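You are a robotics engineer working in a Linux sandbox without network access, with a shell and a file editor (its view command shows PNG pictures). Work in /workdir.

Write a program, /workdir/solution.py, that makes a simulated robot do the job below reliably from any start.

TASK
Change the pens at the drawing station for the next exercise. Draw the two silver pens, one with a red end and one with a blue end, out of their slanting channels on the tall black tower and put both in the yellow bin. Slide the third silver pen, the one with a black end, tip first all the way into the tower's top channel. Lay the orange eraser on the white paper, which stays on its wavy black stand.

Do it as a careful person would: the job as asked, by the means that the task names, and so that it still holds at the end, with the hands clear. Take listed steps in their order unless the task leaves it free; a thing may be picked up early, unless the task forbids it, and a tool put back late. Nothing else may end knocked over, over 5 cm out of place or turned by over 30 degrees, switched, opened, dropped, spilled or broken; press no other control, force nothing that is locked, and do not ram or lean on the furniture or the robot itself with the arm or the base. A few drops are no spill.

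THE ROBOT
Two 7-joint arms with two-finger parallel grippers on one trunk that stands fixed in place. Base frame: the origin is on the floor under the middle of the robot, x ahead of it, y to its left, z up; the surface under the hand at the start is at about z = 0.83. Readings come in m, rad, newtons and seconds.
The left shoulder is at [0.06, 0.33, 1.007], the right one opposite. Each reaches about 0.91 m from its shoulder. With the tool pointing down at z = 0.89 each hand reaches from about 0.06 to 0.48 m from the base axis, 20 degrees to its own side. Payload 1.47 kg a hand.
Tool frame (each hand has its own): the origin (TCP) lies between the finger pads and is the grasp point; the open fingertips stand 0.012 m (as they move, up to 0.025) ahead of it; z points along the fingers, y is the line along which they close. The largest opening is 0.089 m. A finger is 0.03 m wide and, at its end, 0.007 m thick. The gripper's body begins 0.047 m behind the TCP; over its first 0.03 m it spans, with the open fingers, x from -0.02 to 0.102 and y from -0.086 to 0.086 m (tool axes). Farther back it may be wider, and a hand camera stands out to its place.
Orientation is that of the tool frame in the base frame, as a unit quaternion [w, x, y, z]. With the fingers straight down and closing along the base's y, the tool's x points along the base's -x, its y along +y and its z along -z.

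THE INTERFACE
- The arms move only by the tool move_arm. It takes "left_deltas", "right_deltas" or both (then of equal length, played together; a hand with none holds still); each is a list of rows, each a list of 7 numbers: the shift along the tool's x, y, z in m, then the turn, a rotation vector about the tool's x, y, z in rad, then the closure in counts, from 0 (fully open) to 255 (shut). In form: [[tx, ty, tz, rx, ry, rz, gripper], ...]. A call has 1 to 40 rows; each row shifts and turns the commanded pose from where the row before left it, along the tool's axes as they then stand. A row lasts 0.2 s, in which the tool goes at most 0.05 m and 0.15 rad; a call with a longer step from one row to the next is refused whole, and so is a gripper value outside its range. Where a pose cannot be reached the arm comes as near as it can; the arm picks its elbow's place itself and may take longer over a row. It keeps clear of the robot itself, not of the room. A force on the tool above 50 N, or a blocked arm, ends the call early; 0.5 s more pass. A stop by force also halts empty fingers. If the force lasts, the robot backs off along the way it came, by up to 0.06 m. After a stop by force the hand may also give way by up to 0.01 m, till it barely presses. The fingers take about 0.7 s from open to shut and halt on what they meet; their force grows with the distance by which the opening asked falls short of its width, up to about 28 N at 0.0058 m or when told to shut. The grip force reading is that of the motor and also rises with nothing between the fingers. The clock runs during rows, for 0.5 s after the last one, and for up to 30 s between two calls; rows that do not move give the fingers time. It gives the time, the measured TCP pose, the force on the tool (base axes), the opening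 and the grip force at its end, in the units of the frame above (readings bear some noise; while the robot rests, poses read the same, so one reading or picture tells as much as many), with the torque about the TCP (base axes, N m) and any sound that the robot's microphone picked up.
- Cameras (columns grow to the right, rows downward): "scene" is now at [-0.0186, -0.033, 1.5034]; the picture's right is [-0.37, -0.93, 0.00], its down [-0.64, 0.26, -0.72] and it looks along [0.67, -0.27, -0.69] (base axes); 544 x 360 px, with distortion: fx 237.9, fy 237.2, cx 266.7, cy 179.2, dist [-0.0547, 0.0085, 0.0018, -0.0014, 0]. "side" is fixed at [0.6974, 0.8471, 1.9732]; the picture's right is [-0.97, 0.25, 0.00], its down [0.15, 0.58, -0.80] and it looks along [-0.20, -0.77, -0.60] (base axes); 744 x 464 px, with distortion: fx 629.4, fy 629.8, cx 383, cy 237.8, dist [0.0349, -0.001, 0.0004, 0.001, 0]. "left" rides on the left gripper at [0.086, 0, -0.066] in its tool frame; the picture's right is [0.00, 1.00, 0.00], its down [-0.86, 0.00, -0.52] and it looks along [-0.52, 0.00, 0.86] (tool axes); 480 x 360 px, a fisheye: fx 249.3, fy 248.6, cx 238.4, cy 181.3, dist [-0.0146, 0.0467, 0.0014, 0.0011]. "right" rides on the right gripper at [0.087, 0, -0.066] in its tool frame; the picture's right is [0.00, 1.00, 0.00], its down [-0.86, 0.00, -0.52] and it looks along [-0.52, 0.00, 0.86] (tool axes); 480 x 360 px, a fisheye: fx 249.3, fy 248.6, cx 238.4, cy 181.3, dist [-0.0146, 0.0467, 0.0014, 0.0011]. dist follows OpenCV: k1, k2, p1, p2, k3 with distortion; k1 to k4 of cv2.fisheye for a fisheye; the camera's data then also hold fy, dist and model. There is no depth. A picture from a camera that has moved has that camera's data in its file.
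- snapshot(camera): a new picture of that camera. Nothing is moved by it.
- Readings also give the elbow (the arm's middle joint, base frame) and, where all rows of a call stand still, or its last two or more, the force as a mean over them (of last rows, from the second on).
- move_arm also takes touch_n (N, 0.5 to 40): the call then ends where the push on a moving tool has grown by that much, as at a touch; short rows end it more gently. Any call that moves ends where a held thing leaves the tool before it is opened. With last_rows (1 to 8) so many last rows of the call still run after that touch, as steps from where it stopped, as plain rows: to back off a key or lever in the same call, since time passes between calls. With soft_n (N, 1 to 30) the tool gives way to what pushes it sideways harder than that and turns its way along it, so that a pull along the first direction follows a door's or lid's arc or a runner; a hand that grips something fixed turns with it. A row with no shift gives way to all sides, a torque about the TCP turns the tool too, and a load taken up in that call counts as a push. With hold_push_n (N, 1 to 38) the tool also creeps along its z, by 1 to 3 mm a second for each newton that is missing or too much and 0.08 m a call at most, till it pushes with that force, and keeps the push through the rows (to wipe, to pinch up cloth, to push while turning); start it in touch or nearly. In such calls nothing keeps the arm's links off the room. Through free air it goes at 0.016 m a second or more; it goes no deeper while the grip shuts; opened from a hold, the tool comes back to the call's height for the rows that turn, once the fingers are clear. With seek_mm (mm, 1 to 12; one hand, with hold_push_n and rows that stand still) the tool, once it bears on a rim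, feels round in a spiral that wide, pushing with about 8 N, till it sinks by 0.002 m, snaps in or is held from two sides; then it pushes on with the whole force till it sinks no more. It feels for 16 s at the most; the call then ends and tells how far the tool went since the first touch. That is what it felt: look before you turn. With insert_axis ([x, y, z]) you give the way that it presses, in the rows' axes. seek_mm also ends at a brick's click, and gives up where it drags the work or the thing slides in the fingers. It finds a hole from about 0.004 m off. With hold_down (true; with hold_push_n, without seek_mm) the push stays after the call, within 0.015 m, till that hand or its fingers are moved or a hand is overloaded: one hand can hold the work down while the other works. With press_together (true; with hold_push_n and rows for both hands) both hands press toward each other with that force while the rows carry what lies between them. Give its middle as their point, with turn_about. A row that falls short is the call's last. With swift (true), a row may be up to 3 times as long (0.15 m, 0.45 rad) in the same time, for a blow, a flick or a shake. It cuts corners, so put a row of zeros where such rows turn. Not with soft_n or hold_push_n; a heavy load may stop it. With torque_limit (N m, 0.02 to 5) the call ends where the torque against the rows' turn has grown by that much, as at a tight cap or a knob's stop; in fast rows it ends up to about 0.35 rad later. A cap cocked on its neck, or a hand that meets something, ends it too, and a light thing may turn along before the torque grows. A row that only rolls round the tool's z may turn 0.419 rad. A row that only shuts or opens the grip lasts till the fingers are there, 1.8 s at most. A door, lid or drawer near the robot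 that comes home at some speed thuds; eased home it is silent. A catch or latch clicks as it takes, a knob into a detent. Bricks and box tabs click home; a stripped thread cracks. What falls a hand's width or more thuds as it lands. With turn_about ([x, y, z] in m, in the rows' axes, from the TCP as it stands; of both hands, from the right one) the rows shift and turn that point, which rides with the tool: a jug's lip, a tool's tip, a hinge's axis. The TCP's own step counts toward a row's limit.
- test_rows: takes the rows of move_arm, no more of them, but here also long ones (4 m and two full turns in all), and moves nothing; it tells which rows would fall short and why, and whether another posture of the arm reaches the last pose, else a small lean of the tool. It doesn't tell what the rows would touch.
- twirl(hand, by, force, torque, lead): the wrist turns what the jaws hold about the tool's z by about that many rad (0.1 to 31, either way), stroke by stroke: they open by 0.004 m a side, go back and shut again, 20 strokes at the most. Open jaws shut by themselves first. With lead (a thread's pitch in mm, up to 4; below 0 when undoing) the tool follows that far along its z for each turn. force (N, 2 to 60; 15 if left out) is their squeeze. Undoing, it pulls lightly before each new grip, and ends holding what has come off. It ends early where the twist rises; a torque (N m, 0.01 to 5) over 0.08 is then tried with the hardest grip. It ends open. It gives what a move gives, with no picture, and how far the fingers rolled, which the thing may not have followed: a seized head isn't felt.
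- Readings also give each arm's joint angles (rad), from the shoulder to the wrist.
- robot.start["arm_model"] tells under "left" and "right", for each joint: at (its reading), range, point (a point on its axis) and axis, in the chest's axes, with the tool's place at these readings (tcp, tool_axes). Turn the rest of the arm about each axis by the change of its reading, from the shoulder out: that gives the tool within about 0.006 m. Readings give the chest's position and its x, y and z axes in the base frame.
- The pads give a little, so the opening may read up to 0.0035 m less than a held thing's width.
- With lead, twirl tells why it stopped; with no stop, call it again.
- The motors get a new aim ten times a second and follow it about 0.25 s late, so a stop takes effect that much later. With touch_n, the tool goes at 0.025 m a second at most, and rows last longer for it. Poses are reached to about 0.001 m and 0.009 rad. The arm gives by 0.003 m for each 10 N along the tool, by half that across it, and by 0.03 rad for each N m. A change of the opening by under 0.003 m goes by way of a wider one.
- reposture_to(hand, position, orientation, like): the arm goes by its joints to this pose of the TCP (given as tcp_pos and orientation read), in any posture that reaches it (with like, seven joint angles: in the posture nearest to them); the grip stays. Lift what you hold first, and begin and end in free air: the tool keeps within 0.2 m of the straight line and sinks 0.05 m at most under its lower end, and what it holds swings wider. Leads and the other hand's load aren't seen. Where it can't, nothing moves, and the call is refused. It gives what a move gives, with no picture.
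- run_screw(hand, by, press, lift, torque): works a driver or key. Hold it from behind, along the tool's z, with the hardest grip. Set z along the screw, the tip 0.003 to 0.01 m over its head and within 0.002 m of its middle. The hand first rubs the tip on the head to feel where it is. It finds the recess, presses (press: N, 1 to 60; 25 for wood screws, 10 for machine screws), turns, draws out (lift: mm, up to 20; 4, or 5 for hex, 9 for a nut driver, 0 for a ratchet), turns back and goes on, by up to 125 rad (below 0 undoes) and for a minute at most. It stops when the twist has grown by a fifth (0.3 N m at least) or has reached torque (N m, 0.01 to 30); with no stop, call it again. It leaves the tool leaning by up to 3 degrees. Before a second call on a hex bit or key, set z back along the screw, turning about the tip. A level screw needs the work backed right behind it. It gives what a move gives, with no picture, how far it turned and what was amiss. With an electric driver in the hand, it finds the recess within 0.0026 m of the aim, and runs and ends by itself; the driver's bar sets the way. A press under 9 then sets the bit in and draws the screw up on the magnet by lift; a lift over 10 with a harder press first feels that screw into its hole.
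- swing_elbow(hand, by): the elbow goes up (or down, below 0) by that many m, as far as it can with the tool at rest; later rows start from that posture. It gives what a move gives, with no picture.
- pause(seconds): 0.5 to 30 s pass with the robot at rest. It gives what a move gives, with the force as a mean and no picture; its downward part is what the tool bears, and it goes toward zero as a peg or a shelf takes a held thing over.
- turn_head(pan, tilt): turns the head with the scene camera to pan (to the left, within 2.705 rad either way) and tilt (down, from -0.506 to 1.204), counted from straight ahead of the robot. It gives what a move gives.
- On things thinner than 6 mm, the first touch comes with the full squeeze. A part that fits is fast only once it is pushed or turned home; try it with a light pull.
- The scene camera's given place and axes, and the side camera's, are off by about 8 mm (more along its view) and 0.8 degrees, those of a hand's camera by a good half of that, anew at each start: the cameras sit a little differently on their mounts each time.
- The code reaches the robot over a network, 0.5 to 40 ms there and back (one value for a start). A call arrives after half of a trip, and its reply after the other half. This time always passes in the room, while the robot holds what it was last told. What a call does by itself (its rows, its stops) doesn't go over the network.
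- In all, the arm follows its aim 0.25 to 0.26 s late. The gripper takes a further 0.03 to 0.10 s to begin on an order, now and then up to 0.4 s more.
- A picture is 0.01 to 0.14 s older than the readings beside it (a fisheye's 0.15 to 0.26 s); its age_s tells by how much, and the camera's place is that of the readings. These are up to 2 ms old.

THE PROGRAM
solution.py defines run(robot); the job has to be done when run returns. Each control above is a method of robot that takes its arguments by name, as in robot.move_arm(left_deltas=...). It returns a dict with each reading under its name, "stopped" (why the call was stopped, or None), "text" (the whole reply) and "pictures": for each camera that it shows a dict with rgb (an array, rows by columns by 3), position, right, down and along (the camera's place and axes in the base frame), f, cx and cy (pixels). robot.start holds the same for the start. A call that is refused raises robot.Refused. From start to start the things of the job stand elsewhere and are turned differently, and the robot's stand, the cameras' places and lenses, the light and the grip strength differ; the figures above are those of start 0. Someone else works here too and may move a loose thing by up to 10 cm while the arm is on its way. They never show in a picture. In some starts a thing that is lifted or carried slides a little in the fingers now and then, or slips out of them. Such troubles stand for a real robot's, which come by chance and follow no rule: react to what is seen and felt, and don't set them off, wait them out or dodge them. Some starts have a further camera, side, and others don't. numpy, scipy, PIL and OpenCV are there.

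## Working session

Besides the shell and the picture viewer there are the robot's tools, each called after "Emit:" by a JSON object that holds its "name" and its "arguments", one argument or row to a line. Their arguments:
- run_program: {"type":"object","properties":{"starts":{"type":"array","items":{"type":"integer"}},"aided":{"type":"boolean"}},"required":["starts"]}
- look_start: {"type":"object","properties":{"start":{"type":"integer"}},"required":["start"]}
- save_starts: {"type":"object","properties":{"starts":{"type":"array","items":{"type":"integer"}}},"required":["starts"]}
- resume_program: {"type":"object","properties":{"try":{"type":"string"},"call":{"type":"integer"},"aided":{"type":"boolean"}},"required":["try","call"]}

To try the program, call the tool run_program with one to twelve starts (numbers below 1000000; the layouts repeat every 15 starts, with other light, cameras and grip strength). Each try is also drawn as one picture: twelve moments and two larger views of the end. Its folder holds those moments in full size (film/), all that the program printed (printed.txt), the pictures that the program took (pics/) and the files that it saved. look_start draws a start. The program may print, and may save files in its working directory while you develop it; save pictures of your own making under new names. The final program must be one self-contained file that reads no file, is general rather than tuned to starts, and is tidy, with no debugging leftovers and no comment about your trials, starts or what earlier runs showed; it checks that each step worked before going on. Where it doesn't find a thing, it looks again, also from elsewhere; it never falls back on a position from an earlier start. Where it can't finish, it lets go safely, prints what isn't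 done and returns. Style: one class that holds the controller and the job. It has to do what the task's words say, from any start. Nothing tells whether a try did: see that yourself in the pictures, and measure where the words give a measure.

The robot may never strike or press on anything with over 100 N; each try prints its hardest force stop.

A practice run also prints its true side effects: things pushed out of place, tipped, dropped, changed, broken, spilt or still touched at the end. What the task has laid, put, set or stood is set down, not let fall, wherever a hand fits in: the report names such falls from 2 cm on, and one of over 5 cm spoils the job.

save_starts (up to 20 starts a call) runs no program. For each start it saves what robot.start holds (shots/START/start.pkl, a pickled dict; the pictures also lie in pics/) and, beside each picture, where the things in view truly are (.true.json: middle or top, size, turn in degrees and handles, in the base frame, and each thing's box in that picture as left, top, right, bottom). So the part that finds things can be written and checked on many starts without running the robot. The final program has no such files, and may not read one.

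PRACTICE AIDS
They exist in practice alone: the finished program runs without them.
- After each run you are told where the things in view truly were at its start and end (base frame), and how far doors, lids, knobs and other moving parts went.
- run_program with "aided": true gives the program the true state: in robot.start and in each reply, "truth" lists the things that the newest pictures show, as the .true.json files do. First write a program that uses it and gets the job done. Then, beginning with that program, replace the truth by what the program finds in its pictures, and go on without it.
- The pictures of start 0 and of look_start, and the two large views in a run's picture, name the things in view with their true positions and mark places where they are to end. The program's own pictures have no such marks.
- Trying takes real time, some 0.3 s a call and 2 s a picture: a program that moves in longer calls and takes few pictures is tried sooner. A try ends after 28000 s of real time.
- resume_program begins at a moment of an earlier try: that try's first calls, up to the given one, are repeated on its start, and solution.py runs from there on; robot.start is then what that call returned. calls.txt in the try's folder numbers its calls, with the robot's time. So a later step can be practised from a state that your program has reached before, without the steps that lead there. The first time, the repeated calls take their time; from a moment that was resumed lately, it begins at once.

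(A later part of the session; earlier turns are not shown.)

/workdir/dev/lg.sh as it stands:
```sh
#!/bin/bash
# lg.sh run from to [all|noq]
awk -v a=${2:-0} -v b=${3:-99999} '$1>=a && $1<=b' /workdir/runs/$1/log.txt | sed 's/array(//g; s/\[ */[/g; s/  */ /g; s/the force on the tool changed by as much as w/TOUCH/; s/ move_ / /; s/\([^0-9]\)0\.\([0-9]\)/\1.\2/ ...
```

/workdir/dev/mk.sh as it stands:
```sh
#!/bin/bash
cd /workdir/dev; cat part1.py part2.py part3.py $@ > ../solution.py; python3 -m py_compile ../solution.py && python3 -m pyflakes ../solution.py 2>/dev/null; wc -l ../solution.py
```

Emit:
{"name": "run_program", "arguments": {
  "starts": [149,150,151,152,153,154,155,156,157,158,159,160],
  "aided": true
}}

```text
start 149: the program ran to its end; ended at 270 s after 167 calls; force stops 0; side effects: none; picture: runs/035_start149/film.png
truly, at the start (base frame, m): red plotting pen middle [0.675, -0.465, 1.187], turned -29.0 degrees; parts bin middle [0.389, -0.455, 0.892], turned 157.0 degrees; blue plotting pen middle [0.677, -0.462, 1.129], turned 35.0 degrees; black plotting pen middle [0.4, -0.212, 0.839], turned 90.0 degrees; top pen channel top [0.741, -0.463, 1.162], turned 0.0 degrees; eraser middle [0.509, -0.254, 0.836], turned 160.0 degrees; white paper middle [0.663, -0.11, 0.969]; aluminium cube middle [0.439, 0.289, 0.85], turned 89.0 degrees; aluminium cube middle [0.439, 0.247, 0.85], turned 91.0 degrees; aluminium cube middle [0.481, 0.289, 0.85], turned 89.0 degrees; aluminium cube middle [0.439, 0.205, 0.85], turned 90.0 degrees; aluminium cube middle [0.481, 0.247, 0.85], turned 91.0 degrees; aluminium cube middle [0.481, 0.205, 0.85], turned 89.0 degrees; aluminium cube middle [0.523, 0.289, 0.85], turned 91.0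 degrees; silver cube tray middle [0.481, 0.247, 0.835], turned 90.0 degrees; aluminium cube middle [0.523, 0.247, 0.85], turned 90.0 degrees
truly, at the end (base frame, m): red plotting pen middle [0.406, -0.492, 0.843], turned -113.0 degrees; parts bin middle [0.389, -0.455, 0.892], turned 157.0 degrees; blue plotting pen middle [0.361, -0.462, 0.843], turned 157.0 degrees; black plotting pen middle [0.676, -0.465, 1.187], turned 89.0 degrees; top pen channel top [0.741, -0.463, 1.162], turned 0.0 degrees; eraser middle [0.644, -0.135, 0.972], turned -101.0 degrees; white paper middle [0.663, -0.109, 0.969]; reference pin middle [0.714, -0.265, 1.459], slid to 0.0 (shut 0.0, open 0.035); aluminium cube middle [0.439, 0.289, 0.85], turned 89.0 degrees; aluminium cube middle [0.439, 0.247, 0.85], turned 91.0 degrees; aluminium cube middle [0.481, 0.289, 0.85], turned 89.0 degrees; aluminium cube middle [0.439, 0.205, 0.85], turned 90.0 degrees; aluminium cube middle [0.481, 0.247, 0.85], turned 91.0 degrees; aluminium cube middle [0.481, 0.205, 0.85], turned 89.0 degrees; aluminium cube middle [0.523, 0.289, 0.85], turned 91.0 degrees; silver cube tray middle [0.481, 0.247, 0.835], turned 90.0 degrees
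truly, parts that move: reference pin slides from 0 (shut) to 35 (open) mm: 0 at the start, 0 to 0 on the way, 0 at the end
Setback: the red pen slipped out of the fingers
The job is done.

start 150: the program ran to its end; ended at 469 s after 269 calls; force stops 0; side effects: none; picture: runs/035_start150/film.png
truly, at the start (base frame, m): red plotting pen middle [0.625, -0.365, 1.187], turned -29.0 degrees; parts bin middle [0.296, -0.487, 0.892], turned 87.0 degrees; blue plotting pen middle [0.627, -0.362, 1.129], turned 35.0 degrees; black plotting pen middle [0.35, -0.112, 0.839], turned 90.0 degrees; top pen channel top [0.691, -0.363, 1.162], turned 0.0 degrees; eraser middle [0.279, 0.008, 0.836], turned 97.0 degrees; white paper middle [0.613, -0.01, 0.969]; aluminium cube middle [0.389, 0.347, 0.85], turned 91.0 degrees; aluminium cube middle [0.389, 0.305, 0.85], turned 90.0 degrees; aluminium cube middle [0.389, 0.389, 0.85], turned 89.0 degrees; aluminium cube middle [0.431, 0.347, 0.85], turned 91.0 degrees; aluminium cube middle [0.431, 0.305, 0.85], turned 89.0 degrees; aluminium cube middle [0.431, 0.389, 0.85], turned 89.0 degrees; aluminium cube middle [0.473, 0.347, 0.85], turned 90.0 degrees; aluminium cube middle [0.473, 0.305, 0.85], turned 89.0 degrees; silver cube tray middle [0.431, 0.347, 0.835], turned 90.0 degrees
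truly, at the end (base frame, m): red plotting pen middle [0.314, -0.522, 0.843], turned 92.0 degrees; parts bin middle [0.297, -0.489, 0.892], turned 86.0 degrees; blue plotting pen middle [0.285, -0.465, 0.843], turned 87.0 degrees; black plotting pen middle [0.628, -0.362, 1.186], turned 106.0 degrees; top pen channel top [0.691, -0.363, 1.162], turned 0.0 degrees; eraser middle [0.584, -0.026, 0.971], turned 119.0 degrees; white paper middle [0.612, -0.013, 0.969]; reference pin middle [0.664, -0.165, 1.459], slid to 0.0 (shut 0.0, open 0.035); aluminium cube middle [0.389, 0.347, 0.85], turned 91.0 degrees; aluminium cube middle [0.389, 0.305, 0.85], turned 90.0 degrees; aluminium cube middle [0.389, 0.389, 0.85], turned 89.0 degrees; aluminium cube middle [0.431, 0.347, 0.85], turned 91.0 degrees; aluminium cube middle [0.431, 0.305, 0.85], turned 89.0 degrees; aluminium cube middle [0.431, 0.389, 0.85], turned 89.0 degrees; aluminium cube middle [0.473, 0.347, 0.85], turned 90.0 degrees; aluminium cube middle [0.473, 0.305, 0.85], turned 89.0 degrees
truly, parts that move: reference pin slides from 0 (shut) to 35 (open) mm: 0 at the start, 0 to 0 on the way, 0 at the end
Setback: the black pen slipped out of the fingers
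Setback: the black pen slipped out of the fingers
Setback: the eraser slipped out of the fingers
The job is done.

start 151: the program ran to its end; ended at 321 s after 206 calls; force stops 0; side effects: none; picture: runs/035_start151/film.png
truly, at the start (base frame, m): red plotting pen middle [0.675, -0.415, 1.187], turned -29.0 degrees; parts bin middle [0.378, -0.479, 0.892], turned 134.0 degrees; blue plotting pen middle [0.677, -0.412, 1.129], turned 35.0 degrees; black plotting pen middle [0.4, -0.162, 0.839], turned 90.0 degrees; top pen channel top [0.741, -0.413, 1.162], turned 0.0 degrees; eraser middle [0.312, -0.216, 0.836], turned -43.0 degrees; white paper middle [0.663, -0.06, 0.969]; aluminium cube middle [0.439, 0.339, 0.85], turned 89.0 degrees; aluminium cube middle [0.439, 0.297, 0.85], turned 91.0 degrees; aluminium cube middle [0.439, 0.255, 0.85], turned 90.0 degrees; aluminium cube middle [0.481, 0.339, 0.85], turned 89.0 degrees; aluminium cube middle [0.481, 0.297, 0.85], turned 91.0 degrees; aluminium cube middle [0.481, 0.255, 0.85], turned 89.0 degrees; silver cube tray middle [0.481, 0.297, 0.835], turned 90.0 degrees; aluminium cube middle [0.523, 0.339, 0.85], turned 91.0 degrees; aluminium cube middle [0.523, 0.297, 0.85], turned 90.0 degrees
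truly, at the end (base frame, m): red plotting pen middle [0.426, -0.491, 0.843], turned 133.0 degrees; parts bin middle [0.378, -0.479, 0.892], turned 134.0 degrees; blue plotting pen middle [0.354, -0.475, 0.843], turned 134.0 degrees; black plotting pen middle [0.677, -0.412, 1.186], turned 98.0 degrees; top pen channel top [0.741, -0.413, 1.162], turned 0.0 degrees; eraser middle [0.639, -0.068, 0.97], turned 85.0 degrees; white paper middle [0.663, -0.06, 0.969]; reference pin middle [0.714, -0.215, 1.459], slid to 0.0 (shut 0.0, open 0.035); aluminium cube middle [0.439, 0.339, 0.85], turned 89.0 degrees; aluminium cube middle [0.439, 0.297, 0.85], turned 91.0 degrees; aluminium cube middle [0.439, 0.255, 0.85], turned 90.0 degrees; aluminium cube middle [0.481, 0.339, 0.85], turned 89.0 degrees; aluminium cube middle [0.481, 0.297, 0.85], turned 91.0 degrees; aluminium cube middle [0.481, 0.255, 0.85], turned 89.0 degrees; silver cube tray middle [0.481, 0.297, 0.835], turned 90.0 degrees; aluminium cube middle [0.523, 0.339, 0.85], turned 91.0 degrees
truly, parts that move: reference pin slides from 0 (shut) to 35 (open) mm: 0 at the start, 0 to 0 on the way, 0 at the end
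Setback: the red pen slipped out of the fingers
Setback: the red pen slipped out of the fingers
Setback: the fingers did not get the eraser as planned
The job is done.

start 152: the program ran to its end; ended at 253 s after 162 calls; force stops 0; side effects: none; picture: runs/035_start152/film.png
truly, at the start (base frame, m): red plotting pen middle [0.725, -0.515, 1.187], turned -29.0 degrees; parts bin middle [0.495, -0.486, 0.892], turned -57.0 degrees; blue plotting pen middle [0.727, -0.512, 1.129], turned 35.0 degrees; black plotting pen middle [0.45, -0.262, 0.839], turned 90.0 degrees; top pen channel top [0.791, -0.513, 1.162], turned 0.0 degrees; eraser middle [0.558, -0.156, 0.836], turned -134.0 degrees; white paper middle [0.713, -0.16, 0.969]; aluminium cube middle [0.489, 0.239, 0.85], turned 89.0 degrees; aluminium cube middle [0.489, 0.197, 0.85], turned 91.0 degrees; aluminium cube middle [0.531, 0.239, 0.85], turned 89.0 degrees; aluminium cube middle [0.489, 0.155, 0.85], turned 90.0 degrees
truly, at the end (base frame, m): red plotting pen middle [0.493, -0.458, 0.843], turned -60.0 degrees; parts bin middle [0.495, -0.486, 0.892], turned -57.0 degrees; blue plotting pen middle [0.515, -0.495, 0.843], turned -58.0 degrees; black plotting pen middle [0.728, -0.513, 1.186], turned 87.0 degrees; top pen channel top [0.791, -0.513, 1.162], turned 0.0 degrees; eraser middle [0.679, -0.179, 0.976], turned -137.0 degrees; white paper middle [0.712, -0.16, 0.969]; reference pin middle [0.764, -0.315, 1.459], slid to 0.0 (shut 0.0, open 0.035); aluminium cube middle [0.489, 0.239, 0.85], turned 89.0 degrees; aluminium cube middle [0.489, 0.197, 0.85], turned 91.0 degrees; aluminium cube middle [0.531, 0.239, 0.85], turned 89.0 degrees; aluminium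 cube middle [0.489, 0.155, 0.85], turned 90.0 degrees
truly, parts that move: reference pin slides from 0 (shut) to 35 (open) mm: 0 at the start, 0 to 0 on the way, 0 at the end
Setback: the eraser slipped out of the fingers
The job is done.

start 153: the program ran to its end; ended at 269 s after 165 calls; force stops 0; side effects: none; picture: runs/035_start153/film.png
truly, at the start (base frame, m): red plotting pen middle [0.725, -0.465, 1.187], turned -29.0 degrees; parts bin middle [0.53, -0.462, 0.892], turned -16.0 degrees; blue plotting pen middle [0.727, -0.462, 1.129], turned 35.0 degrees; black plotting pen middle [0.45, -0.212, 0.839], turned 90.0 degrees; top pen channel top [0.791, -0.463, 1.162], turned 0.0 degrees; eraser middle [0.434, -0.072, 0.836], turned -174.0 degrees; white paper middle [0.713, -0.11, 0.969]; aluminium cube middle [0.489, 0.289, 0.85], turned 89.0 degrees; aluminium cube middle [0.489, 0.247, 0.85], turned 91.0 degrees; aluminium cube middle [0.489, 0.205, 0.85], turned 90.0 degrees; aluminium cube middle [0.531, 0.289, 0.85], turned 89.0 degrees; aluminium cube middle [0.531, 0.247, 0.85], turned 91.0 degrees; aluminium cube middle [0.531, 0.205, 0.85], turned 89.0 degrees
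truly, at the end (base frame, m): red plotting pen middle [0.512, -0.445, 0.843], turned -16.0 degrees; parts bin middle [0.53, -0.462, 0.892], turned -16.0 degrees; blue plotting pen middle [0.556, -0.455, 0.843], turned -16.0 degrees; black plotting pen middle [0.727, -0.462, 1.187], turned 96.0 degrees; top pen channel top [0.791, -0.463, 1.162], turned 0.0 degrees; eraser middle [0.678, -0.125, 0.97], turned -163.0 degrees; white paper middle [0.712, -0.109, 0.968]; reference pin middle [0.764, -0.265, 1.459], slid to 0.0 (shut 0.0, open 0.035); aluminium cube middle [0.489, 0.289, 0.85], turned 89.0 degrees; aluminium cube middle [0.489, 0.247, 0.85], turned 91.0 degrees; aluminium cube middle [0.489, 0.205, 0.85], turned 90.0 degrees; aluminium cube middle [0.531, 0.289, 0.85], turned 89.0 degrees; aluminium cube middle [0.531, 0.247, 0.85], turned 91.0 degrees; aluminium cube middle [0.531, 0.205, 0.85], turned 89.0 degrees
truly, parts that move: reference pin slides from 0 (shut) to 35 (open) mm: 0 at the start, 0 to 0 on the way, 0 at the end
Setback: the fingers did not get the black pen as planned
The job is done.

start 154: the program ran to its end; ended at 262 s after 145 calls; force stops 0; side effects: none; picture: runs/035_start154/film.png
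truly, at the start (base frame, m): red plotting pen middle [0.675, -0.465, 1.187], turned -29.0 degrees; parts bin middle [0.416, -0.498, 0.892], turned 104.0 degrees; blue plotting pen middle [0.677, -0.462, 1.129], turned 35.0 degrees; black plotting pen middle [0.4, -0.212, 0.839], turned 90.0 degrees; top pen channel top [0.741, -0.463, 1.162], turned 0.0 degrees; eraser middle [0.317, -0.104, 0.836], turned 115.0 degrees; white paper middle [0.663, -0.11, 0.969]; aluminium cube middle [0.439, 0.289, 0.85], turned 89.0 degrees; aluminium cube middle [0.439, 0.247, 0.85], turned 91.0 degrees; aluminium cube middle [0.481, 0.289, 0.85], turned 89.0 degrees; aluminium cube middle [0.439, 0.205, 0.85], turned 90.0 degrees; aluminium cube middle [0.481, 0.247, 0.85], turned 91.0 degrees; aluminium cube middle [0.481, 0.205, 0.85], turned 89.0 degrees; aluminium cube middle [0.523, 0.289, 0.85], turned 91.0 degrees; silver cube tray middle [0.481, 0.247, 0.835], turned 90.0 degrees; aluminium cube middle [0.523, 0.247, 0.85], turned 90.0 degrees
truly, at the end (base frame, m): red plotting pen middle [0.41, -0.524, 0.843], turned 102.0 degrees; parts bin middle [0.416, -0.498, 0.892], turned 104.0 degrees; blue plotting pen middle [0.399, -0.48, 0.843], turned 104.0 degrees; black plotting pen middle [0.677, -0.465, 1.187], turned 84.0 degrees; top pen channel top [0.741, -0.463, 1.162], turned 0.0 degrees; eraser middle [0.647, -0.122, 0.97], turned 19.0 degrees; white paper middle [0.663, -0.109, 0.969]; reference pin middle [0.714, -0.265, 1.459], slid to 0.0 (shut 0.0, open 0.035); aluminium cube middle [0.439, 0.289, 0.85], turned 89.0 degrees; aluminium cube middle [0.439, 0.247, 0.85], turned 91.0 degrees; aluminium cube middle [0.481, 0.289, 0.85], turned 89.0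 degrees; aluminium cube middle [0.439, 0.205, 0.85], turned 90.0 degrees; aluminium cube middle [0.481, 0.247, 0.85], turned 91.0 degrees; aluminium cube middle [0.481, 0.205, 0.85], turned 89.0 degrees; aluminium cube middle [0.523, 0.289, 0.85], turned 91.0 degrees; silver cube tray middle [0.481, 0.247, 0.835], turned 90.0 degrees
truly, parts that move: reference pin slides from 0 (shut) to 35 (open) mm: 0 at the start, 0 to 0 on the way, 0 at the end
The job is done.

start 155: the program ran to its end; ended at 468 s after 298 calls; force stops 0; side effects: pen on the floor; picture: runs/035_start155/film.png
truly, at the start (base frame, m): red plotting pen middle [0.675, -0.515, 1.187], turned -29.0 degrees; parts bin middle [0.489, -0.614, 0.892], turned 88.0 degrees; blue plotting pen middle [0.677, -0.512, 1.129], turned 35.0 degrees; black plotting pen middle [0.4, -0.262, 0.839], turned 90.0 degrees; top pen channel top [0.741, -0.513, 1.162], turned 0.0 degrees; eraser middle [0.451, -0.343, 0.836], turned 121.0 degrees; white paper middle [0.663, -0.16, 0.969]; aluminium cube middle [0.439, 0.239, 0.85], turned 89.0 degrees; aluminium cube middle [0.439, 0.197, 0.85], turned 91.0 degrees; aluminium cube middle [0.481, 0.239, 0.85], turned 89.0 degrees; aluminium cube middle [0.481, 0.197, 0.85], turned 91.0 degrees; aluminium cube middle [0.439, 0.155, 0.85], turned 90.0 degrees; aluminium cube middle [0.523, 0.239, 0.85], turned 91.0 degrees; silver cube tray middle [0.481, 0.197, 0.835], turned 90.0 degrees; aluminium cube middle [0.481, 0.155, 0.85], turned 89.0 degrees; aluminium cube middle [0.523, 0.197, 0.85], turned 90.0 degrees
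truly, at the end (base frame, m): red plotting pen middle [0.479, -0.638, 0.843], turned 91.0 degrees; parts bin middle [0.489, -0.614, 0.892], turned 88.0 degrees; blue plotting pen middle [-0.109, -0.549, 0.009], turned 19.0 degrees; black plotting pen middle [0.677, -0.512, 1.187], turned 97.0 degrees; top pen channel top [0.741, -0.513, 1.162], turned 0.0 degrees; eraser middle [0.648, -0.176, 0.97], turned -15.0 degrees; white paper middle [0.662, -0.16, 0.969]; reference pin middle [0.714, -0.315, 1.459], slid to 0.0 (shut 0.0, open 0.035); aluminium cube middle [0.439, 0.239, 0.85], turned 89.0 degrees; aluminium cube middle [0.439, 0.197, 0.85], turned 91.0 degrees; aluminium cube middle [0.481, 0.239, 0.85], turned 89.0 degrees; aluminium cube middle [0.481, 0.197, 0.85], turned 91.0 degrees; aluminium cube middle [0.439, 0.155, 0.85], turned 90.0 degrees; aluminium cube middle [0.523, 0.239, 0.85], turned 91.0 degrees; silver cube tray middle [0.481, 0.197, 0.835], turned 90.0 degrees; aluminium cube middle [0.481, 0.155, 0.85], turned 89.0 degrees
truly, parts that move: reference pin slides from 0 (shut) to 35 (open) mm: 0 at the start, 0 to 0 on the way, 0 at the end
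Setback: the blue pen slipped out of the fingers
Setback: the blue pen was not found
Setback: the blue pen was not found
Setback: the blue pen was not found
The job is done.

start 156: the program ran to its end; ended at 253 s after 140 calls; force stops 0; side effects: none; picture: runs/035_start156/film.png
truly, at the start (base frame, m): red plotting pen middle [0.725, -0.465, 1.187], turned -29.0 degrees; parts bin middle [0.447, -0.514, 0.892], turned 98.0 degrees; blue plotting pen middle [0.727, -0.462, 1.129], turned 35.0 degrees; black plotting pen middle [0.45, -0.212, 0.839], turned 90.0 degrees; top pen channel top [0.791, -0.463, 1.162], turned 0.0 degrees; eraser middle [0.385, -0.088, 0.836], turned 41.0 degrees; white paper middle [0.713, -0.11, 0.969]; aluminium cube middle [0.489, 0.289, 0.85], turned 89.0 degrees; aluminium cube middle [0.489, 0.247, 0.85], turned 91.0 degrees; aluminium cube middle [0.489, 0.205, 0.85], turned 90.0 degrees; aluminium cube middle [0.531, 0.289, 0.85], turned 89.0 degrees; aluminium cube middle [0.531, 0.247, 0.85], turned 91.0 degrees; aluminium cube middle [0.531, 0.205, 0.85], turned 89.0 degrees
truly, at the end (base frame, m): red plotting pen middle [0.439, -0.542, 0.843], turned 99.0 degrees; parts bin middle [0.447, -0.514, 0.892], turned 98.0 degrees; blue plotting pen middle [0.433, -0.498, 0.843], turned 99.0 degrees; black plotting pen middle [0.728, -0.464, 1.186], turned 93.0 degrees; top pen channel top [0.791, -0.463, 1.162], turned 0.0 degrees; eraser middle [0.696, -0.121, 0.969], turned 18.0 degrees; white paper middle [0.712, -0.108, 0.968]; reference pin middle [0.764, -0.265, 1.459], slid to 0.0 (shut 0.0, open 0.035); aluminium cube middle [0.489, 0.289, 0.85], turned 89.0 degrees; aluminium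 cube middle [0.489, 0.247, 0.85], turned 91.0 degrees; aluminium cube middle [0.489, 0.205, 0.85], turned 90.0 degrees; aluminium cube middle [0.531, 0.289, 0.85], turned 89.0 degrees; aluminium cube middle [0.531, 0.247, 0.85], turned 91.0 degrees; aluminium cube middle [0.531, 0.205, 0.85], turned 89.0 degrees
truly, parts that move: reference pin slides from 0 (shut) to 35 (open) mm: 0 at the start, 0 to 0 on the way, 0 at the end
The job is done.

start 157: the program ran to its end; ended at 499 s after 279 calls; force stops 0; side effects: none; picture: runs/035_start157/film.png
truly, at the start (base frame, m): red plotting pen middle [0.725, -0.465, 1.187], turned -29.0 degrees; parts bin middle [0.422, -0.564, 0.892], turned 100.0 degrees; blue plotting pen middle [0.727, -0.462, 1.129], turned 35.0 degrees; black plotting pen middle [0.45, -0.212, 0.839], turned 90.0 degrees; top pen channel top [0.791, -0.463, 1.162], turned 0.0 degrees; eraser middle [0.371, -0.301, 0.836], turned -41.0 degrees; white paper middle [0.713, -0.11, 0.969]; aluminium cube middle [0.489, 0.289, 0.85], turned 89.0 degrees; aluminium cube middle [0.489, 0.247, 0.85], turned 91.0 degrees; aluminium cube middle [0.489, 0.205, 0.85], turned 90.0 degrees; aluminium cube middle [0.531, 0.289, 0.85], turned 89.0 degrees; aluminium cube middle [0.531, 0.247, 0.85], turned 91.0 degrees; aluminium cube middle [0.531, 0.205, 0.85], turned 89.0 degrees
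truly, at the end (base frame, m): red plotting pen middle [0.43, -0.534, 0.843], turned 25.0 degrees; parts bin middle [0.424, -0.564, 0.892], turned 100.0 degrees; blue plotting pen middle [0.401, -0.563, 0.858], turned 16.0 degrees; black plotting pen middle [0.727, -0.462, 1.187], turned 97.0 degrees; top pen channel top [0.791, -0.463, 1.162], turned 0.0 degrees; eraser middle [0.694, -0.118, 0.97], turned 48.0 degrees; white paper middle [0.713, -0.11, 0.969]; reference pin middle [0.764, -0.265, 1.459], slid to 0.0 (shut 0.0, open 0.035); aluminium cube middle [0.489, 0.289, 0.85], turned 89.0 degrees; aluminium cube middle [0.489, 0.247, 0.85], turned 91.0 degrees; aluminium cube middle [0.489, 0.205, 0.85], turned 90.0 degrees; aluminium cube middle [0.531, 0.289, 0.85], turned 89.0 degrees; aluminium cube middle [0.531, 0.247, 0.85], turned 91.0 degrees; aluminium cube middle [0.531, 0.205, 0.85], turned 89.0 degrees
truly, parts that move: reference pin slides from 0 (shut) to 35 (open) mm: 0 at the start, 0 to 0 on the way, 0 at the end
Setback: the red pen slipped out of the fingers
Setback: the blue pen did not come out with the fingers
Setback: the blue pen did not come out with the fingers
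Setback: the blue pen did not come out with the fingers
Setback: the blue pen did not come out with the fingers
Setback: the blue pen did not come out with the fingers
Setback: the blue pen did not come out with the fingers
Setback: the blue pen did not come out with the fingers
Setback: the blue pen did not come out with the fingers
The job is done.

start 158: the program ran to its end; ended at 350 s after 211 calls; force stops 0; side effects: none; picture: runs/035_start158/film.png
truly, at the start (base frame, m): red plotting pen middle [0.675, -0.415, 1.187], turned -29.0 degrees; parts bin middle [0.432, -0.412, 0.892], turned 72.0 degrees; blue plotting pen middle [0.677, -0.412, 1.129], turned 35.0 degrees; black plotting pen middle [0.4, -0.162, 0.839], turned 90.0 degrees; top pen channel top [0.741, -0.413, 1.162], turned 0.0 degrees; eraser middle [0.482, -0.009, 0.836], turned -54.0 degrees; white paper middle [0.663, -0.06, 0.969]; aluminium cube middle [0.439, 0.339, 0.85], turned 89.0 degrees; aluminium cube middle [0.439, 0.297, 0.85], turned 91.0 degrees; aluminium cube middle [0.439, 0.255, 0.85], turned 90.0 degrees; aluminium cube middle [0.481, 0.339, 0.85], turned 89.0 degrees; aluminium cube middle [0.481, 0.297, 0.85], turned 91.0 degrees; aluminium cube middle [0.481, 0.255, 0.85], turned 89.0 degrees; silver cube tray middle [0.481, 0.297, 0.835], turned 90.0 degrees; aluminium cube middle [0.523, 0.339, 0.85], turned 91.0 degrees; aluminium cube middle [0.523, 0.297, 0.85], turned 90.0 degrees
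truly, at the end (base frame, m): red plotting pen middle [0.414, -0.428, 0.843], turned 70.0 degrees; parts bin middle [0.432, -0.412, 0.892], turned 72.0 degrees; blue plotting pen middle [0.448, -0.401, 0.843], turned -104.0 degrees; black plotting pen middle [0.678, -0.413, 1.186], turned 106.0 degrees; top pen channel top [0.741, -0.413, 1.162], turned 0.0 degrees; eraser middle [0.636, -0.07, 0.97], turned 82.0 degrees; white paper middle [0.663, -0.06, 0.969]; reference pin middle [0.714, -0.215, 1.459], slid to 0.0 (shut 0.0, open 0.035); aluminium cube middle [0.439, 0.339, 0.85], turned 89.0 degrees; aluminium cube middle [0.439, 0.297, 0.85], turned 91.0 degrees; aluminium cube middle [0.439, 0.255, 0.85], turned 90.0 degrees; aluminium cube middle [0.481, 0.339, 0.85], turned 89.0 degrees; aluminium cube middle [0.481, 0.297, 0.85], turned 91.0 degrees; aluminium cube middle [0.481, 0.255, 0.85], turned 89.0 degrees; silver cube tray middle [0.481, 0.297, 0.835], turned 90.0 degrees; aluminium cube middle [0.523, 0.339, 0.85], turned 91.0 degrees
truly, parts that move: reference pin slides from 0 (shut) to 35 (open) mm: 0 at the start, 0 to 0 on the way, 0 at the end
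Setback: the pen does not go down into the bin
The job is done.

start 159: the program ran to its end; ended at 311 s after 188 calls; force stops 0; side effects: none; picture: runs/035_start159/film.png
truly, at the start (base frame, m): red plotting pen middle [0.725, -0.365, 1.187], turned -29.0 degrees; parts bin middle [0.502, -0.361, 0.892], turned -161.0 degrees; blue plotting pen middle [0.727, -0.362, 1.129], turned 35.0 degrees; black plotting pen middle [0.45, -0.112, 0.839], turned 90.0 degrees; top pen channel top [0.791, -0.363, 1.162], turned 0.0 degrees; eraser middle [0.374, -0.001, 0.836], turned -50.0 degrees; white paper middle [0.713, -0.01, 0.969]; aluminium cube middle [0.489, 0.347, 0.85], turned 91.0 degrees; aluminium cube middle [0.489, 0.305, 0.85], turned 90.0 degrees; aluminium cube middle [0.489, 0.389, 0.85], turned 89.0 degrees; aluminium cube middle [0.531, 0.347, 0.85], turned 91.0 degrees; aluminium cube middle [0.531, 0.305, 0.85], turned 89.0 degrees; aluminium cube middle [0.531, 0.389, 0.85], turned 89.0 degrees; silver cube tray middle [0.531, 0.347, 0.835], turned 90.0 degrees
truly, at the end (base frame, m): red plotting pen middle [0.527, -0.365, 0.843], turned -163.0 degrees; parts bin middle [0.502, -0.361, 0.892], turned -161.0 degrees; blue plotting pen middle [0.486, -0.376, 0.843], turned -161.0 degrees; black plotting pen middle [0.728, -0.362, 1.186], turned 87.0 degrees; top pen channel top [0.791, -0.363, 1.162], turned 0.0 degrees; eraser middle [0.696, -0.021, 0.97], turned 55.0 degrees; white paper middle [0.713, -0.01, 0.969]; reference pin middle [0.764, -0.165, 1.459], slid to 0.0 (shut 0.0, open 0.035); aluminium cube middle [0.489, 0.347, 0.85], turned 91.0 degrees; aluminium cube middle [0.489, 0.305,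 0.85], turned 90.0 degrees; aluminium cube middle [0.489, 0.389, 0.85], turned 89.0 degrees; aluminium cube middle [0.531, 0.347, 0.85], turned 91.0 degrees; aluminium cube middle [0.531, 0.305, 0.85], turned 89.0 degrees; aluminium cube middle [0.531, 0.389, 0.85], turned 89.0 degrees; silver cube tray middle [0.531, 0.347, 0.835], turned 90.0 degrees
truly, parts that move: reference pin slides from 0 (shut) to 35 (open) mm: 0 at the start, 0 to 0 on the way, 0 at the end
Setback: the fingers did not get the black pen as planned
Setback: the eraser slipped out of the fingers
The job is done.

start 160: the program ran to its end; ended at 429 s after 302 calls; force stops 0; side effects: none; picture: runs/035_start160/film.png
truly, at the start (base frame, m): red plotting pen middle [0.675, -0.415, 1.187], turned -29.0 degrees; parts bin middle [0.48, -0.477, 0.892], turned -1.0 degrees; blue plotting pen middle [0.677, -0.412, 1.129], turned 35.0 degrees; black plotting pen middle [0.4, -0.162, 0.839], turned 90.0 degrees; top pen channel top [0.741, -0.413, 1.162], turned 0.0 degrees; eraser middle [0.354, -0.301, 0.836], turned -159.0 degrees; white paper middle [0.663, -0.06, 0.969]; aluminium cube middle [0.439, 0.339, 0.85], turned 89.0 degrees; aluminium cube middle [0.439, 0.297, 0.85], turned 91.0 degrees; aluminium cube middle [0.439, 0.255, 0.85], turned 90.0 degrees; aluminium cube middle [0.481, 0.339, 0.85], turned 89.0 degrees; aluminium cube middle [0.481, 0.297, 0.85], turned 91.0 degrees; aluminium cube middle [0.481, 0.255, 0.85], turned 89.0 degrees; silver cube tray middle [0.481, 0.297, 0.835], turned 90.0 degrees; aluminium cube middle [0.523, 0.339, 0.85], turned 91.0 degrees; aluminium cube middle [0.523, 0.297, 0.85], turned 90.0 degrees
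truly, at the end (base frame, m): red plotting pen middle [0.456, -0.463, 0.843], turned -1.0 degrees; parts bin middle [0.48, -0.477, 0.892], turned -1.0 degrees; blue plotting pen middle [0.503, -0.463, 0.843], turned -1.0 degrees; black plotting pen middle [0.677, -0.415, 1.187], turned 85.0 degrees; top pen channel top [0.741, -0.413, 1.162], turned 0.0 degrees; eraser middle [0.625, -0.08, 0.97], turned -157.0 degrees; white paper middle [0.662, -0.06, 0.969]; reference pin middle [0.714, -0.215, 1.459], slid to 0.0 (shut 0.0, open 0.035); aluminium cube middle [0.439, 0.339, 0.85], turned 89.0 degrees; aluminium cube middle [0.439, 0.297, 0.85], turned 91.0 degrees; aluminium cube middle [0.439, 0.255, 0.85], turned 90.0 degrees; aluminium cube middle [0.481, 0.339, 0.85], turned 89.0 degrees; aluminium cube middle [0.481, 0.297, 0.85], turned 91.0 degrees; aluminium cube middle [0.481, 0.255, 0.85], turned 89.0 degrees; silver cube tray middle [0.481, 0.297, 0.835], turned 90.0 degrees; aluminium cube middle [0.523, 0.339, 0.85], turned 91.0 degrees
truly, parts that move: reference pin slides from 0 (shut) to 35 (open) mm: 0 at the start, 0 to 0 on the way, 0 at the end
Setback: the black pen slipped out of the fingers
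Setback: the eraser slipped out of the fingers
Setback: the eraser slipped out of the fingers
Setback: the eraser slipped out of the fingers
Setback: the eraser slipped out of the fingers
The job is done.
```

```bash
cd /workdir/dev; ./mk.sh; grep -n "FAIL\|left the" ../runs/035_start155/log.txt | cut -c1-200; ./lg.sh 035_start155 95 135 all | cut -c1-200; grep -B4 "RET is_seen_in_bin True" ../runs/035_start155/log.txt | cut -c1-200
```

```text
1370 ../solution.py
77:123.8 FAIL clear_pen the blue pen slipped out of the fingers
144:196.6 FAIL clear_pen the blue pen was not found
219:274.9 FAIL clear_pen the blue pen was not found
283:343.9 FAIL clear_pen the blue pen was not found
95.0 travel>go_round>reach [.431 -.597 1.139] q [-.5 -.3 -.2 2. .1 1.2 -.4] F [.2, -.2, -.3] w .0315 
96.0 LOOK v010 find 
96.0 SPOT bin ([.49 , -.614, .831]), -2) ([.489, -.614, .892], 88.0, 0)
98.1 clear_pen>draw_out>grip [.431 -.597 1.139] q [-.5 -.3 -.2 2. .1 1.2 -.4] F [-.7, -.2, .1] w .0337 
102.8 travel>go_round>reach [.438 -.465 1.118] q [-.4 -.2 .7 2.3 -1.3 1.7 .4] F [.1, -.4, .0] w .0337 
104.5 travel>go_round>reach [.595 -.447 1.152] q [-.3 .4 .7 1.7 -1.6 2. .2] F [-.5, .5, -.4] w .0337 
105.5 go_round>reach>raise_elbow swing [.595 -.446 1.152] q [-.1 .4 .5 1.7 -1.6 1.9 .2] F [-.6, .5, -1.1] w .0337 
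109.1 clear_pen>draw_out [.597 -.503 1.157] q [-.2 .3 .4 1.7 -1.6 1.8 .2] F [.3, -.8, -1.3] w .0337 
109.8 clear_pen>draw_out [.598 -.508 1.153] q [-.2 .3 .4 1.7 -1.6 1.8 .2] F [.1, -.2, 1.2] w .0337 
110.7 clear_pen>draw_out>grip [.598 -.508 1.153] q [-.2 .3 .4 1.7 -1.6 1.8 .2] F [.0, .6, .2] w .02 
111.8 clear_pen>draw_out [.583 -.506 1.157] q [-.2 .3 .4 1.8 -1.6 1.8 .2] F [.3, -.3, -.7] w .02 
114.7 clear_pen>draw_out [.421 -.507 1.206] q [-.2 -.4 .4 2.3 -1.4 1.6 .1] F [.1, .6, -.9] w .02 
114.7 PLAN 13 7.04 [.561 -.601 .862] z [.01 .242 -.97 ] yaw 178 room .0039
116.3 travel>go_round>reach [.309 -.458 1.19 ] q [-.1 -.7 .5 2.6 -1.2 1.7 0. ] F [-.3, -1.0, .1] w .0195 
117.4 go_round>reach>raise_elbow swing [.31 -.458 1.19 ] q [.2 -.7 .3 2.6 -1.3 1.9 .1] F [-.9, -.7, -1.4] w .0195 
123.8 travel>go_round>reach [.457 -.416 1.181] q [-.2 .2 -.3 1.2 .4 2.2 2.1] F [.1, -.7, .2] w .0 stopped in row 30 (right hand): the held thin 
123.8 FAIL clear_pen the blue pen slipped out of the fingers
125.0 travel>go_round>reach [.438 -.463 1.114] q [-.2 .1 -.3 1.5 .3 2. 2. ] F [.1, -.3, .2] w .0 
129.8 travel>go_round>reach [.441 -.462 1.119] q [.1 -.6 -.3 2.2 -.2 1.2 .2] F [-.2, -.9, .0] w .0 
131.3 travel>go_round>reach [.432 -.597 1.139] q [.2 -.4 -.7 2. -.2 1.2 -.2] F [.2, -.4, .0] w .0 
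132.3 LOOK v011 find 
132.3 SPOT bin ([.49 , -.614, .831]), -2) ([.489, -.614, .892], 88.0, 0)
132.3 SPOT blue pen False ([-.109, -.549, .009], 19.0, 89)
134.8 travel>go_round>reach [.483 -.599 1.069] q [.2 -.2 -.7 2. -.1 1. -.2] F [.8, -.2, .2] w .0 
91.7   travel>go_round>reach move_ [ 0.433 -0.594  1.14 ] q [-0.5 -0.3 -0.1  2.   0.1  1.2 -0.4] F [-0.5, 0.0, -0.5] w 0.0315  
92.7 LOOK v009 find 
92.7 SPOT bin (array([ 0.49 , -0.615,  0.831]), -2) ([0.489, -0.614, 0.892], 88.0, 0)
92.7 SPOT red pen (array([ 0.481, -0.639,  0.84 ]), -179) ([0.479, -0.638, 0.843], 91.0, 89)
92.7 RET is_seen_in_bin True 
--
353.6   look_at>travel>rise move_ [ 0.485 -0.6    1.081] q [-0.2 -0.2 -0.4  2.   0.   1.  -0.3] F [-0.3, 0.5, 0.1] w 0.0  
354.9   travel>go_round>reach move_ [ 0.382 -0.592  1.069] q [-0.3 -0.5 -0.4  2.3 -0.1  1.  -0.3] F [-0.4, 0.2, 0.6] w 0.0  
355.9 LOOK v055 is_seen_in_bin 
355.9 SPOT blue pen False ([-0.109, -0.549, 0.009], 19.0, 89)
355.9 RET is_seen_in_bin True 
```

View /workdir/runs/035_start155/film.png

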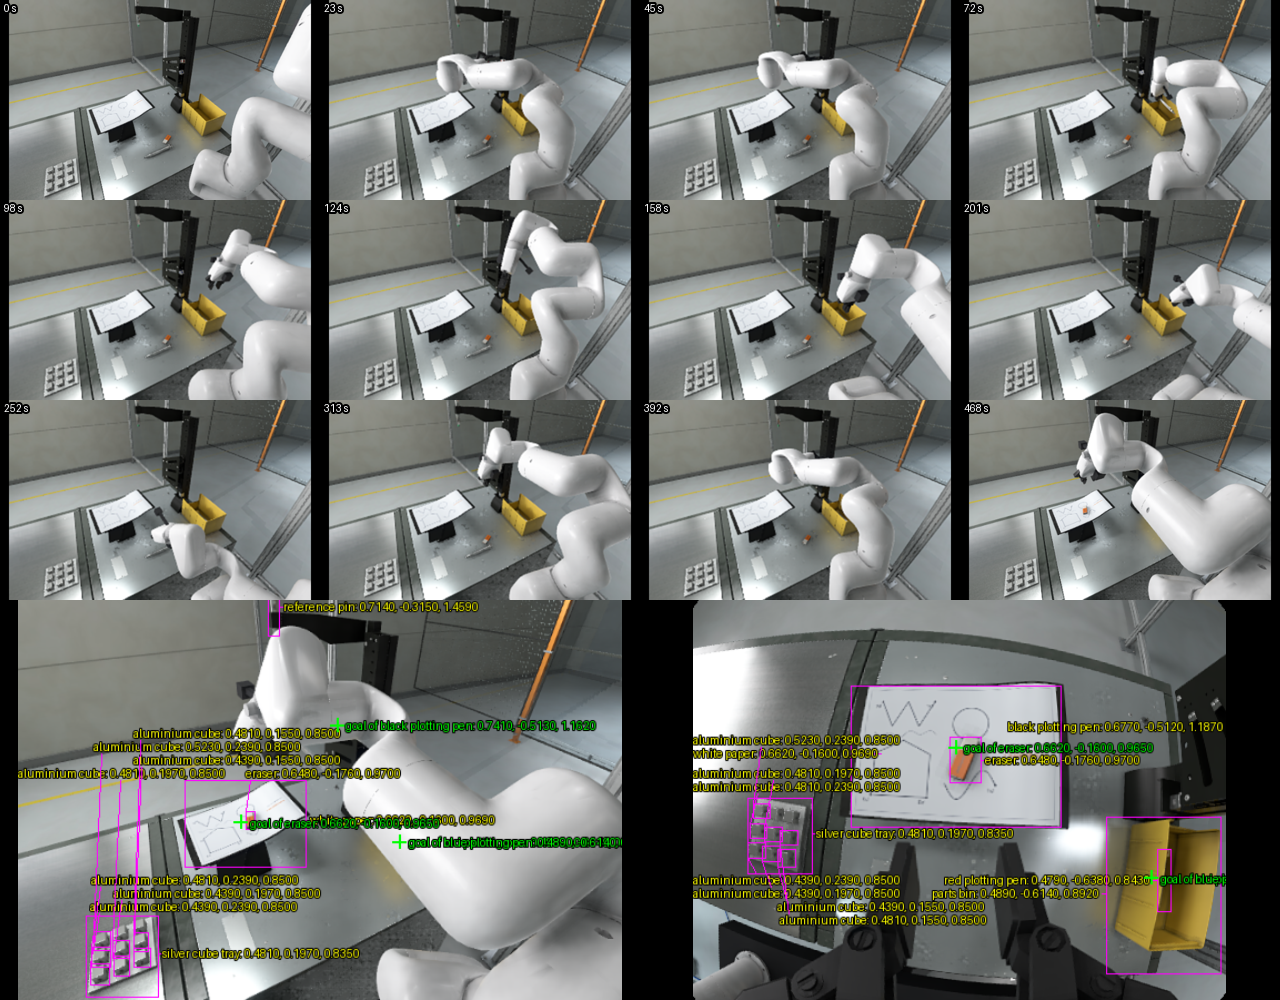

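```bash
cd /workdir/dev; grep "FAIL\|TOWER" ../runs/035_start157/log.txt | cut -c1-200; ./lg.sh 035_start157 75 150 noq | cut -c1-200
```

```text
24.6 TOWER [ 646.7 -463.  1216.5] -0.07 [-1.313 -3.361  6.82  -7.426  2.663 -2.764]
57.0 FAIL clear_pen the red pen slipped out of the fingers
97.3 FAIL clear_pen the blue pen did not come out with the fingers
130.6 FAIL clear_pen the blue pen did not come out with the fingers
164.8 FAIL clear_pen the blue pen did not come out with the fingers
198.1 FAIL clear_pen the blue pen did not come out with the fingers
232.4 FAIL clear_pen the blue pen did not come out with the fingers
264.9 FAIL clear_pen the blue pen did not come out with the fingers
300.9 FAIL clear_pen the blue pen did not come out with the fingers
334.5 FAIL clear_pen the blue pen did not come out with the fingers
78.5 clear_pen>draw_out [.642 -.456 1.154] F [-.7, 1.3, .4] w .0341 
79.2 clear_pen>draw_out [.646 -.456 1.153] F [.3, -.6, -.4] w .0341 
80.1 clear_pen>draw_out>grip [.646 -.456 1.152] F [.7, .2, .7] w .0197 
81.2 clear_pen>draw_out [.632 -.456 1.157] F [.8, -3.1, -.3] w .0197 
83.1 clear_pen>draw_out [.555 -.454 1.181] F [-.5, -.4, .3] w .0001 stopped in row 7 (right hand): the held thing 
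84.2 draw_out>leave_channel>grip [.557 -.453 1.179] F [.3, -.2, -.5] w .0401 
85.5 draw_out>leave_channel>back_away [.557 -.392 1.181] F [-1.0, .6, 1.0] w .0401 
86.6 draw_out>push_home>grip [.557 -.392 1.181] F [-.2, .0, .8] w .0082 
87.3 travel>go_round>reach [.522 -.405 1.171] F [.2, -.6, -.7] w .0082 
89.8 clear_pen>draw_out>push_home [.52 -.458 1.172] F [.9, -.2, -.2] w .0082 
95.3 clear_pen>draw_out>push_home [.635 -.456 1.155] F [-2.1, .2, .1] w .0082 stopped in row 4 (right hand): the force on t 
96.2 clear_pen>draw_out>push_home [.625 -.457 1.159] F [-.3, .9, -.8] w .0082 
97.3 draw_out>push_home>back_away [.624 -.387 1.157] F [-.8, -.3, .4] w .0082 
97.3 RET push_home True 
97.3 FAIL clear_pen the blue pen did not come out with the fingers
101.3 travel>go_round>reach [.364 -.544 1.139] F [.1, -.1, .4] w .0082 
102.3 LOOK v010 find 
102.3 SPOT bin ([.422, -.565, .83 ]), 10) ([.424, -.564, .892], 100.0, 0)
104.5 clear_pen>draw_out>grip [.363 -.544 1.14 ] F [-.7, -.8, .5] w .0338 
108.6 travel>go_round>reach [.364 -.545 1.138] F [-.4, -.2, -.7] w .0338 
110.7 travel>go_round>reach [.643 -.399 1.153] F [.3, -.5, -.1] w .0338 
111.7 go_round>reach>raise_elbow swing [.643 -.398 1.154] F [.4, -.2, .9] w .0338 
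114.6 clear_pen>draw_out [.641 -.457 1.157] F [-.3, .7, -.1] w .0338 
115.4 clear_pen>draw_out [.647 -.455 1.151] F [-.3, 1.3, -.5] w .0338 
116.3 clear_pen>draw_out>grip [.647 -.455 1.152] F [.3, -.4, .6] w .0274 
117.2 draw_out>leave_channel>grip [.647 -.455 1.152] F [-.8, .9, .0] w .0401 
118.3 draw_out>leave_channel>back_away [.646 -.395 1.152] F [.1, .4, .4] w .0401 
119.2 draw_out>push_home>grip [.646 -.395 1.151] F [.6, -.1, 1.1] w .0086 
120.5 travel>go_round>reach [.524 -.406 1.169] F [.0, -.1, .0] w .0086 
123.0 clear_pen>draw_out>push_home [.519 -.457 1.173] F [.5, .2, -.1] w .0086 
128.6 clear_pen>draw_out>push_home [.636 -.456 1.156] F [-1.6, .4, -.1] w .0086 stopped in row 4 (right hand): the force on t 
129.5 clear_pen>draw_out>push_home [.623 -.456 1.158] F [-.5, .2, -.3] w .0086 
130.6 draw_out>push_home>back_away [.624 -.386 1.158] F [-.7, -.6, -.3] w .0086 
130.6 RET push_home True 
130.6 FAIL clear_pen the blue pen did not come out with the fingers
134.6 travel>go_round>reach [.364 -.546 1.137] F [-.6, -.5, -.1] w .0086 
135.6 LOOK v011 find 
135.6 SPOT bin ([.422, -.564, .83 ]), 10) ([.424, -.564, .892], 100.0, 0)
137.8 clear_pen>draw_out>grip [.364 -.546 1.137] F [-.3, -.2, -.6] w .0337 
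141.8 travel>go_round>reach [.364 -.547 1.14 ] F [.1, .1, .2] w .0337 
142.9 go_round>reach>raise_elbow swing [.363 -.546 1.14 ] F [.0, -.3, -.1] w .0337 
145.0 travel>go_round>reach [.641 -.398 1.157] F [.1, -.6, 1.6] w .0337 
146.0 go_round>reach>raise_elbow swing [.642 -.397 1.157] F [-.4, .0, .3] w .0337 
148.9 clear_pen>draw_out [.642 -.456 1.152] F [-1.0, -.1, -.2] w .0337 
149.6 clear_pen>draw_out [.645 -.456 1.152] F [-.3, .4, .1] w .0337 
```

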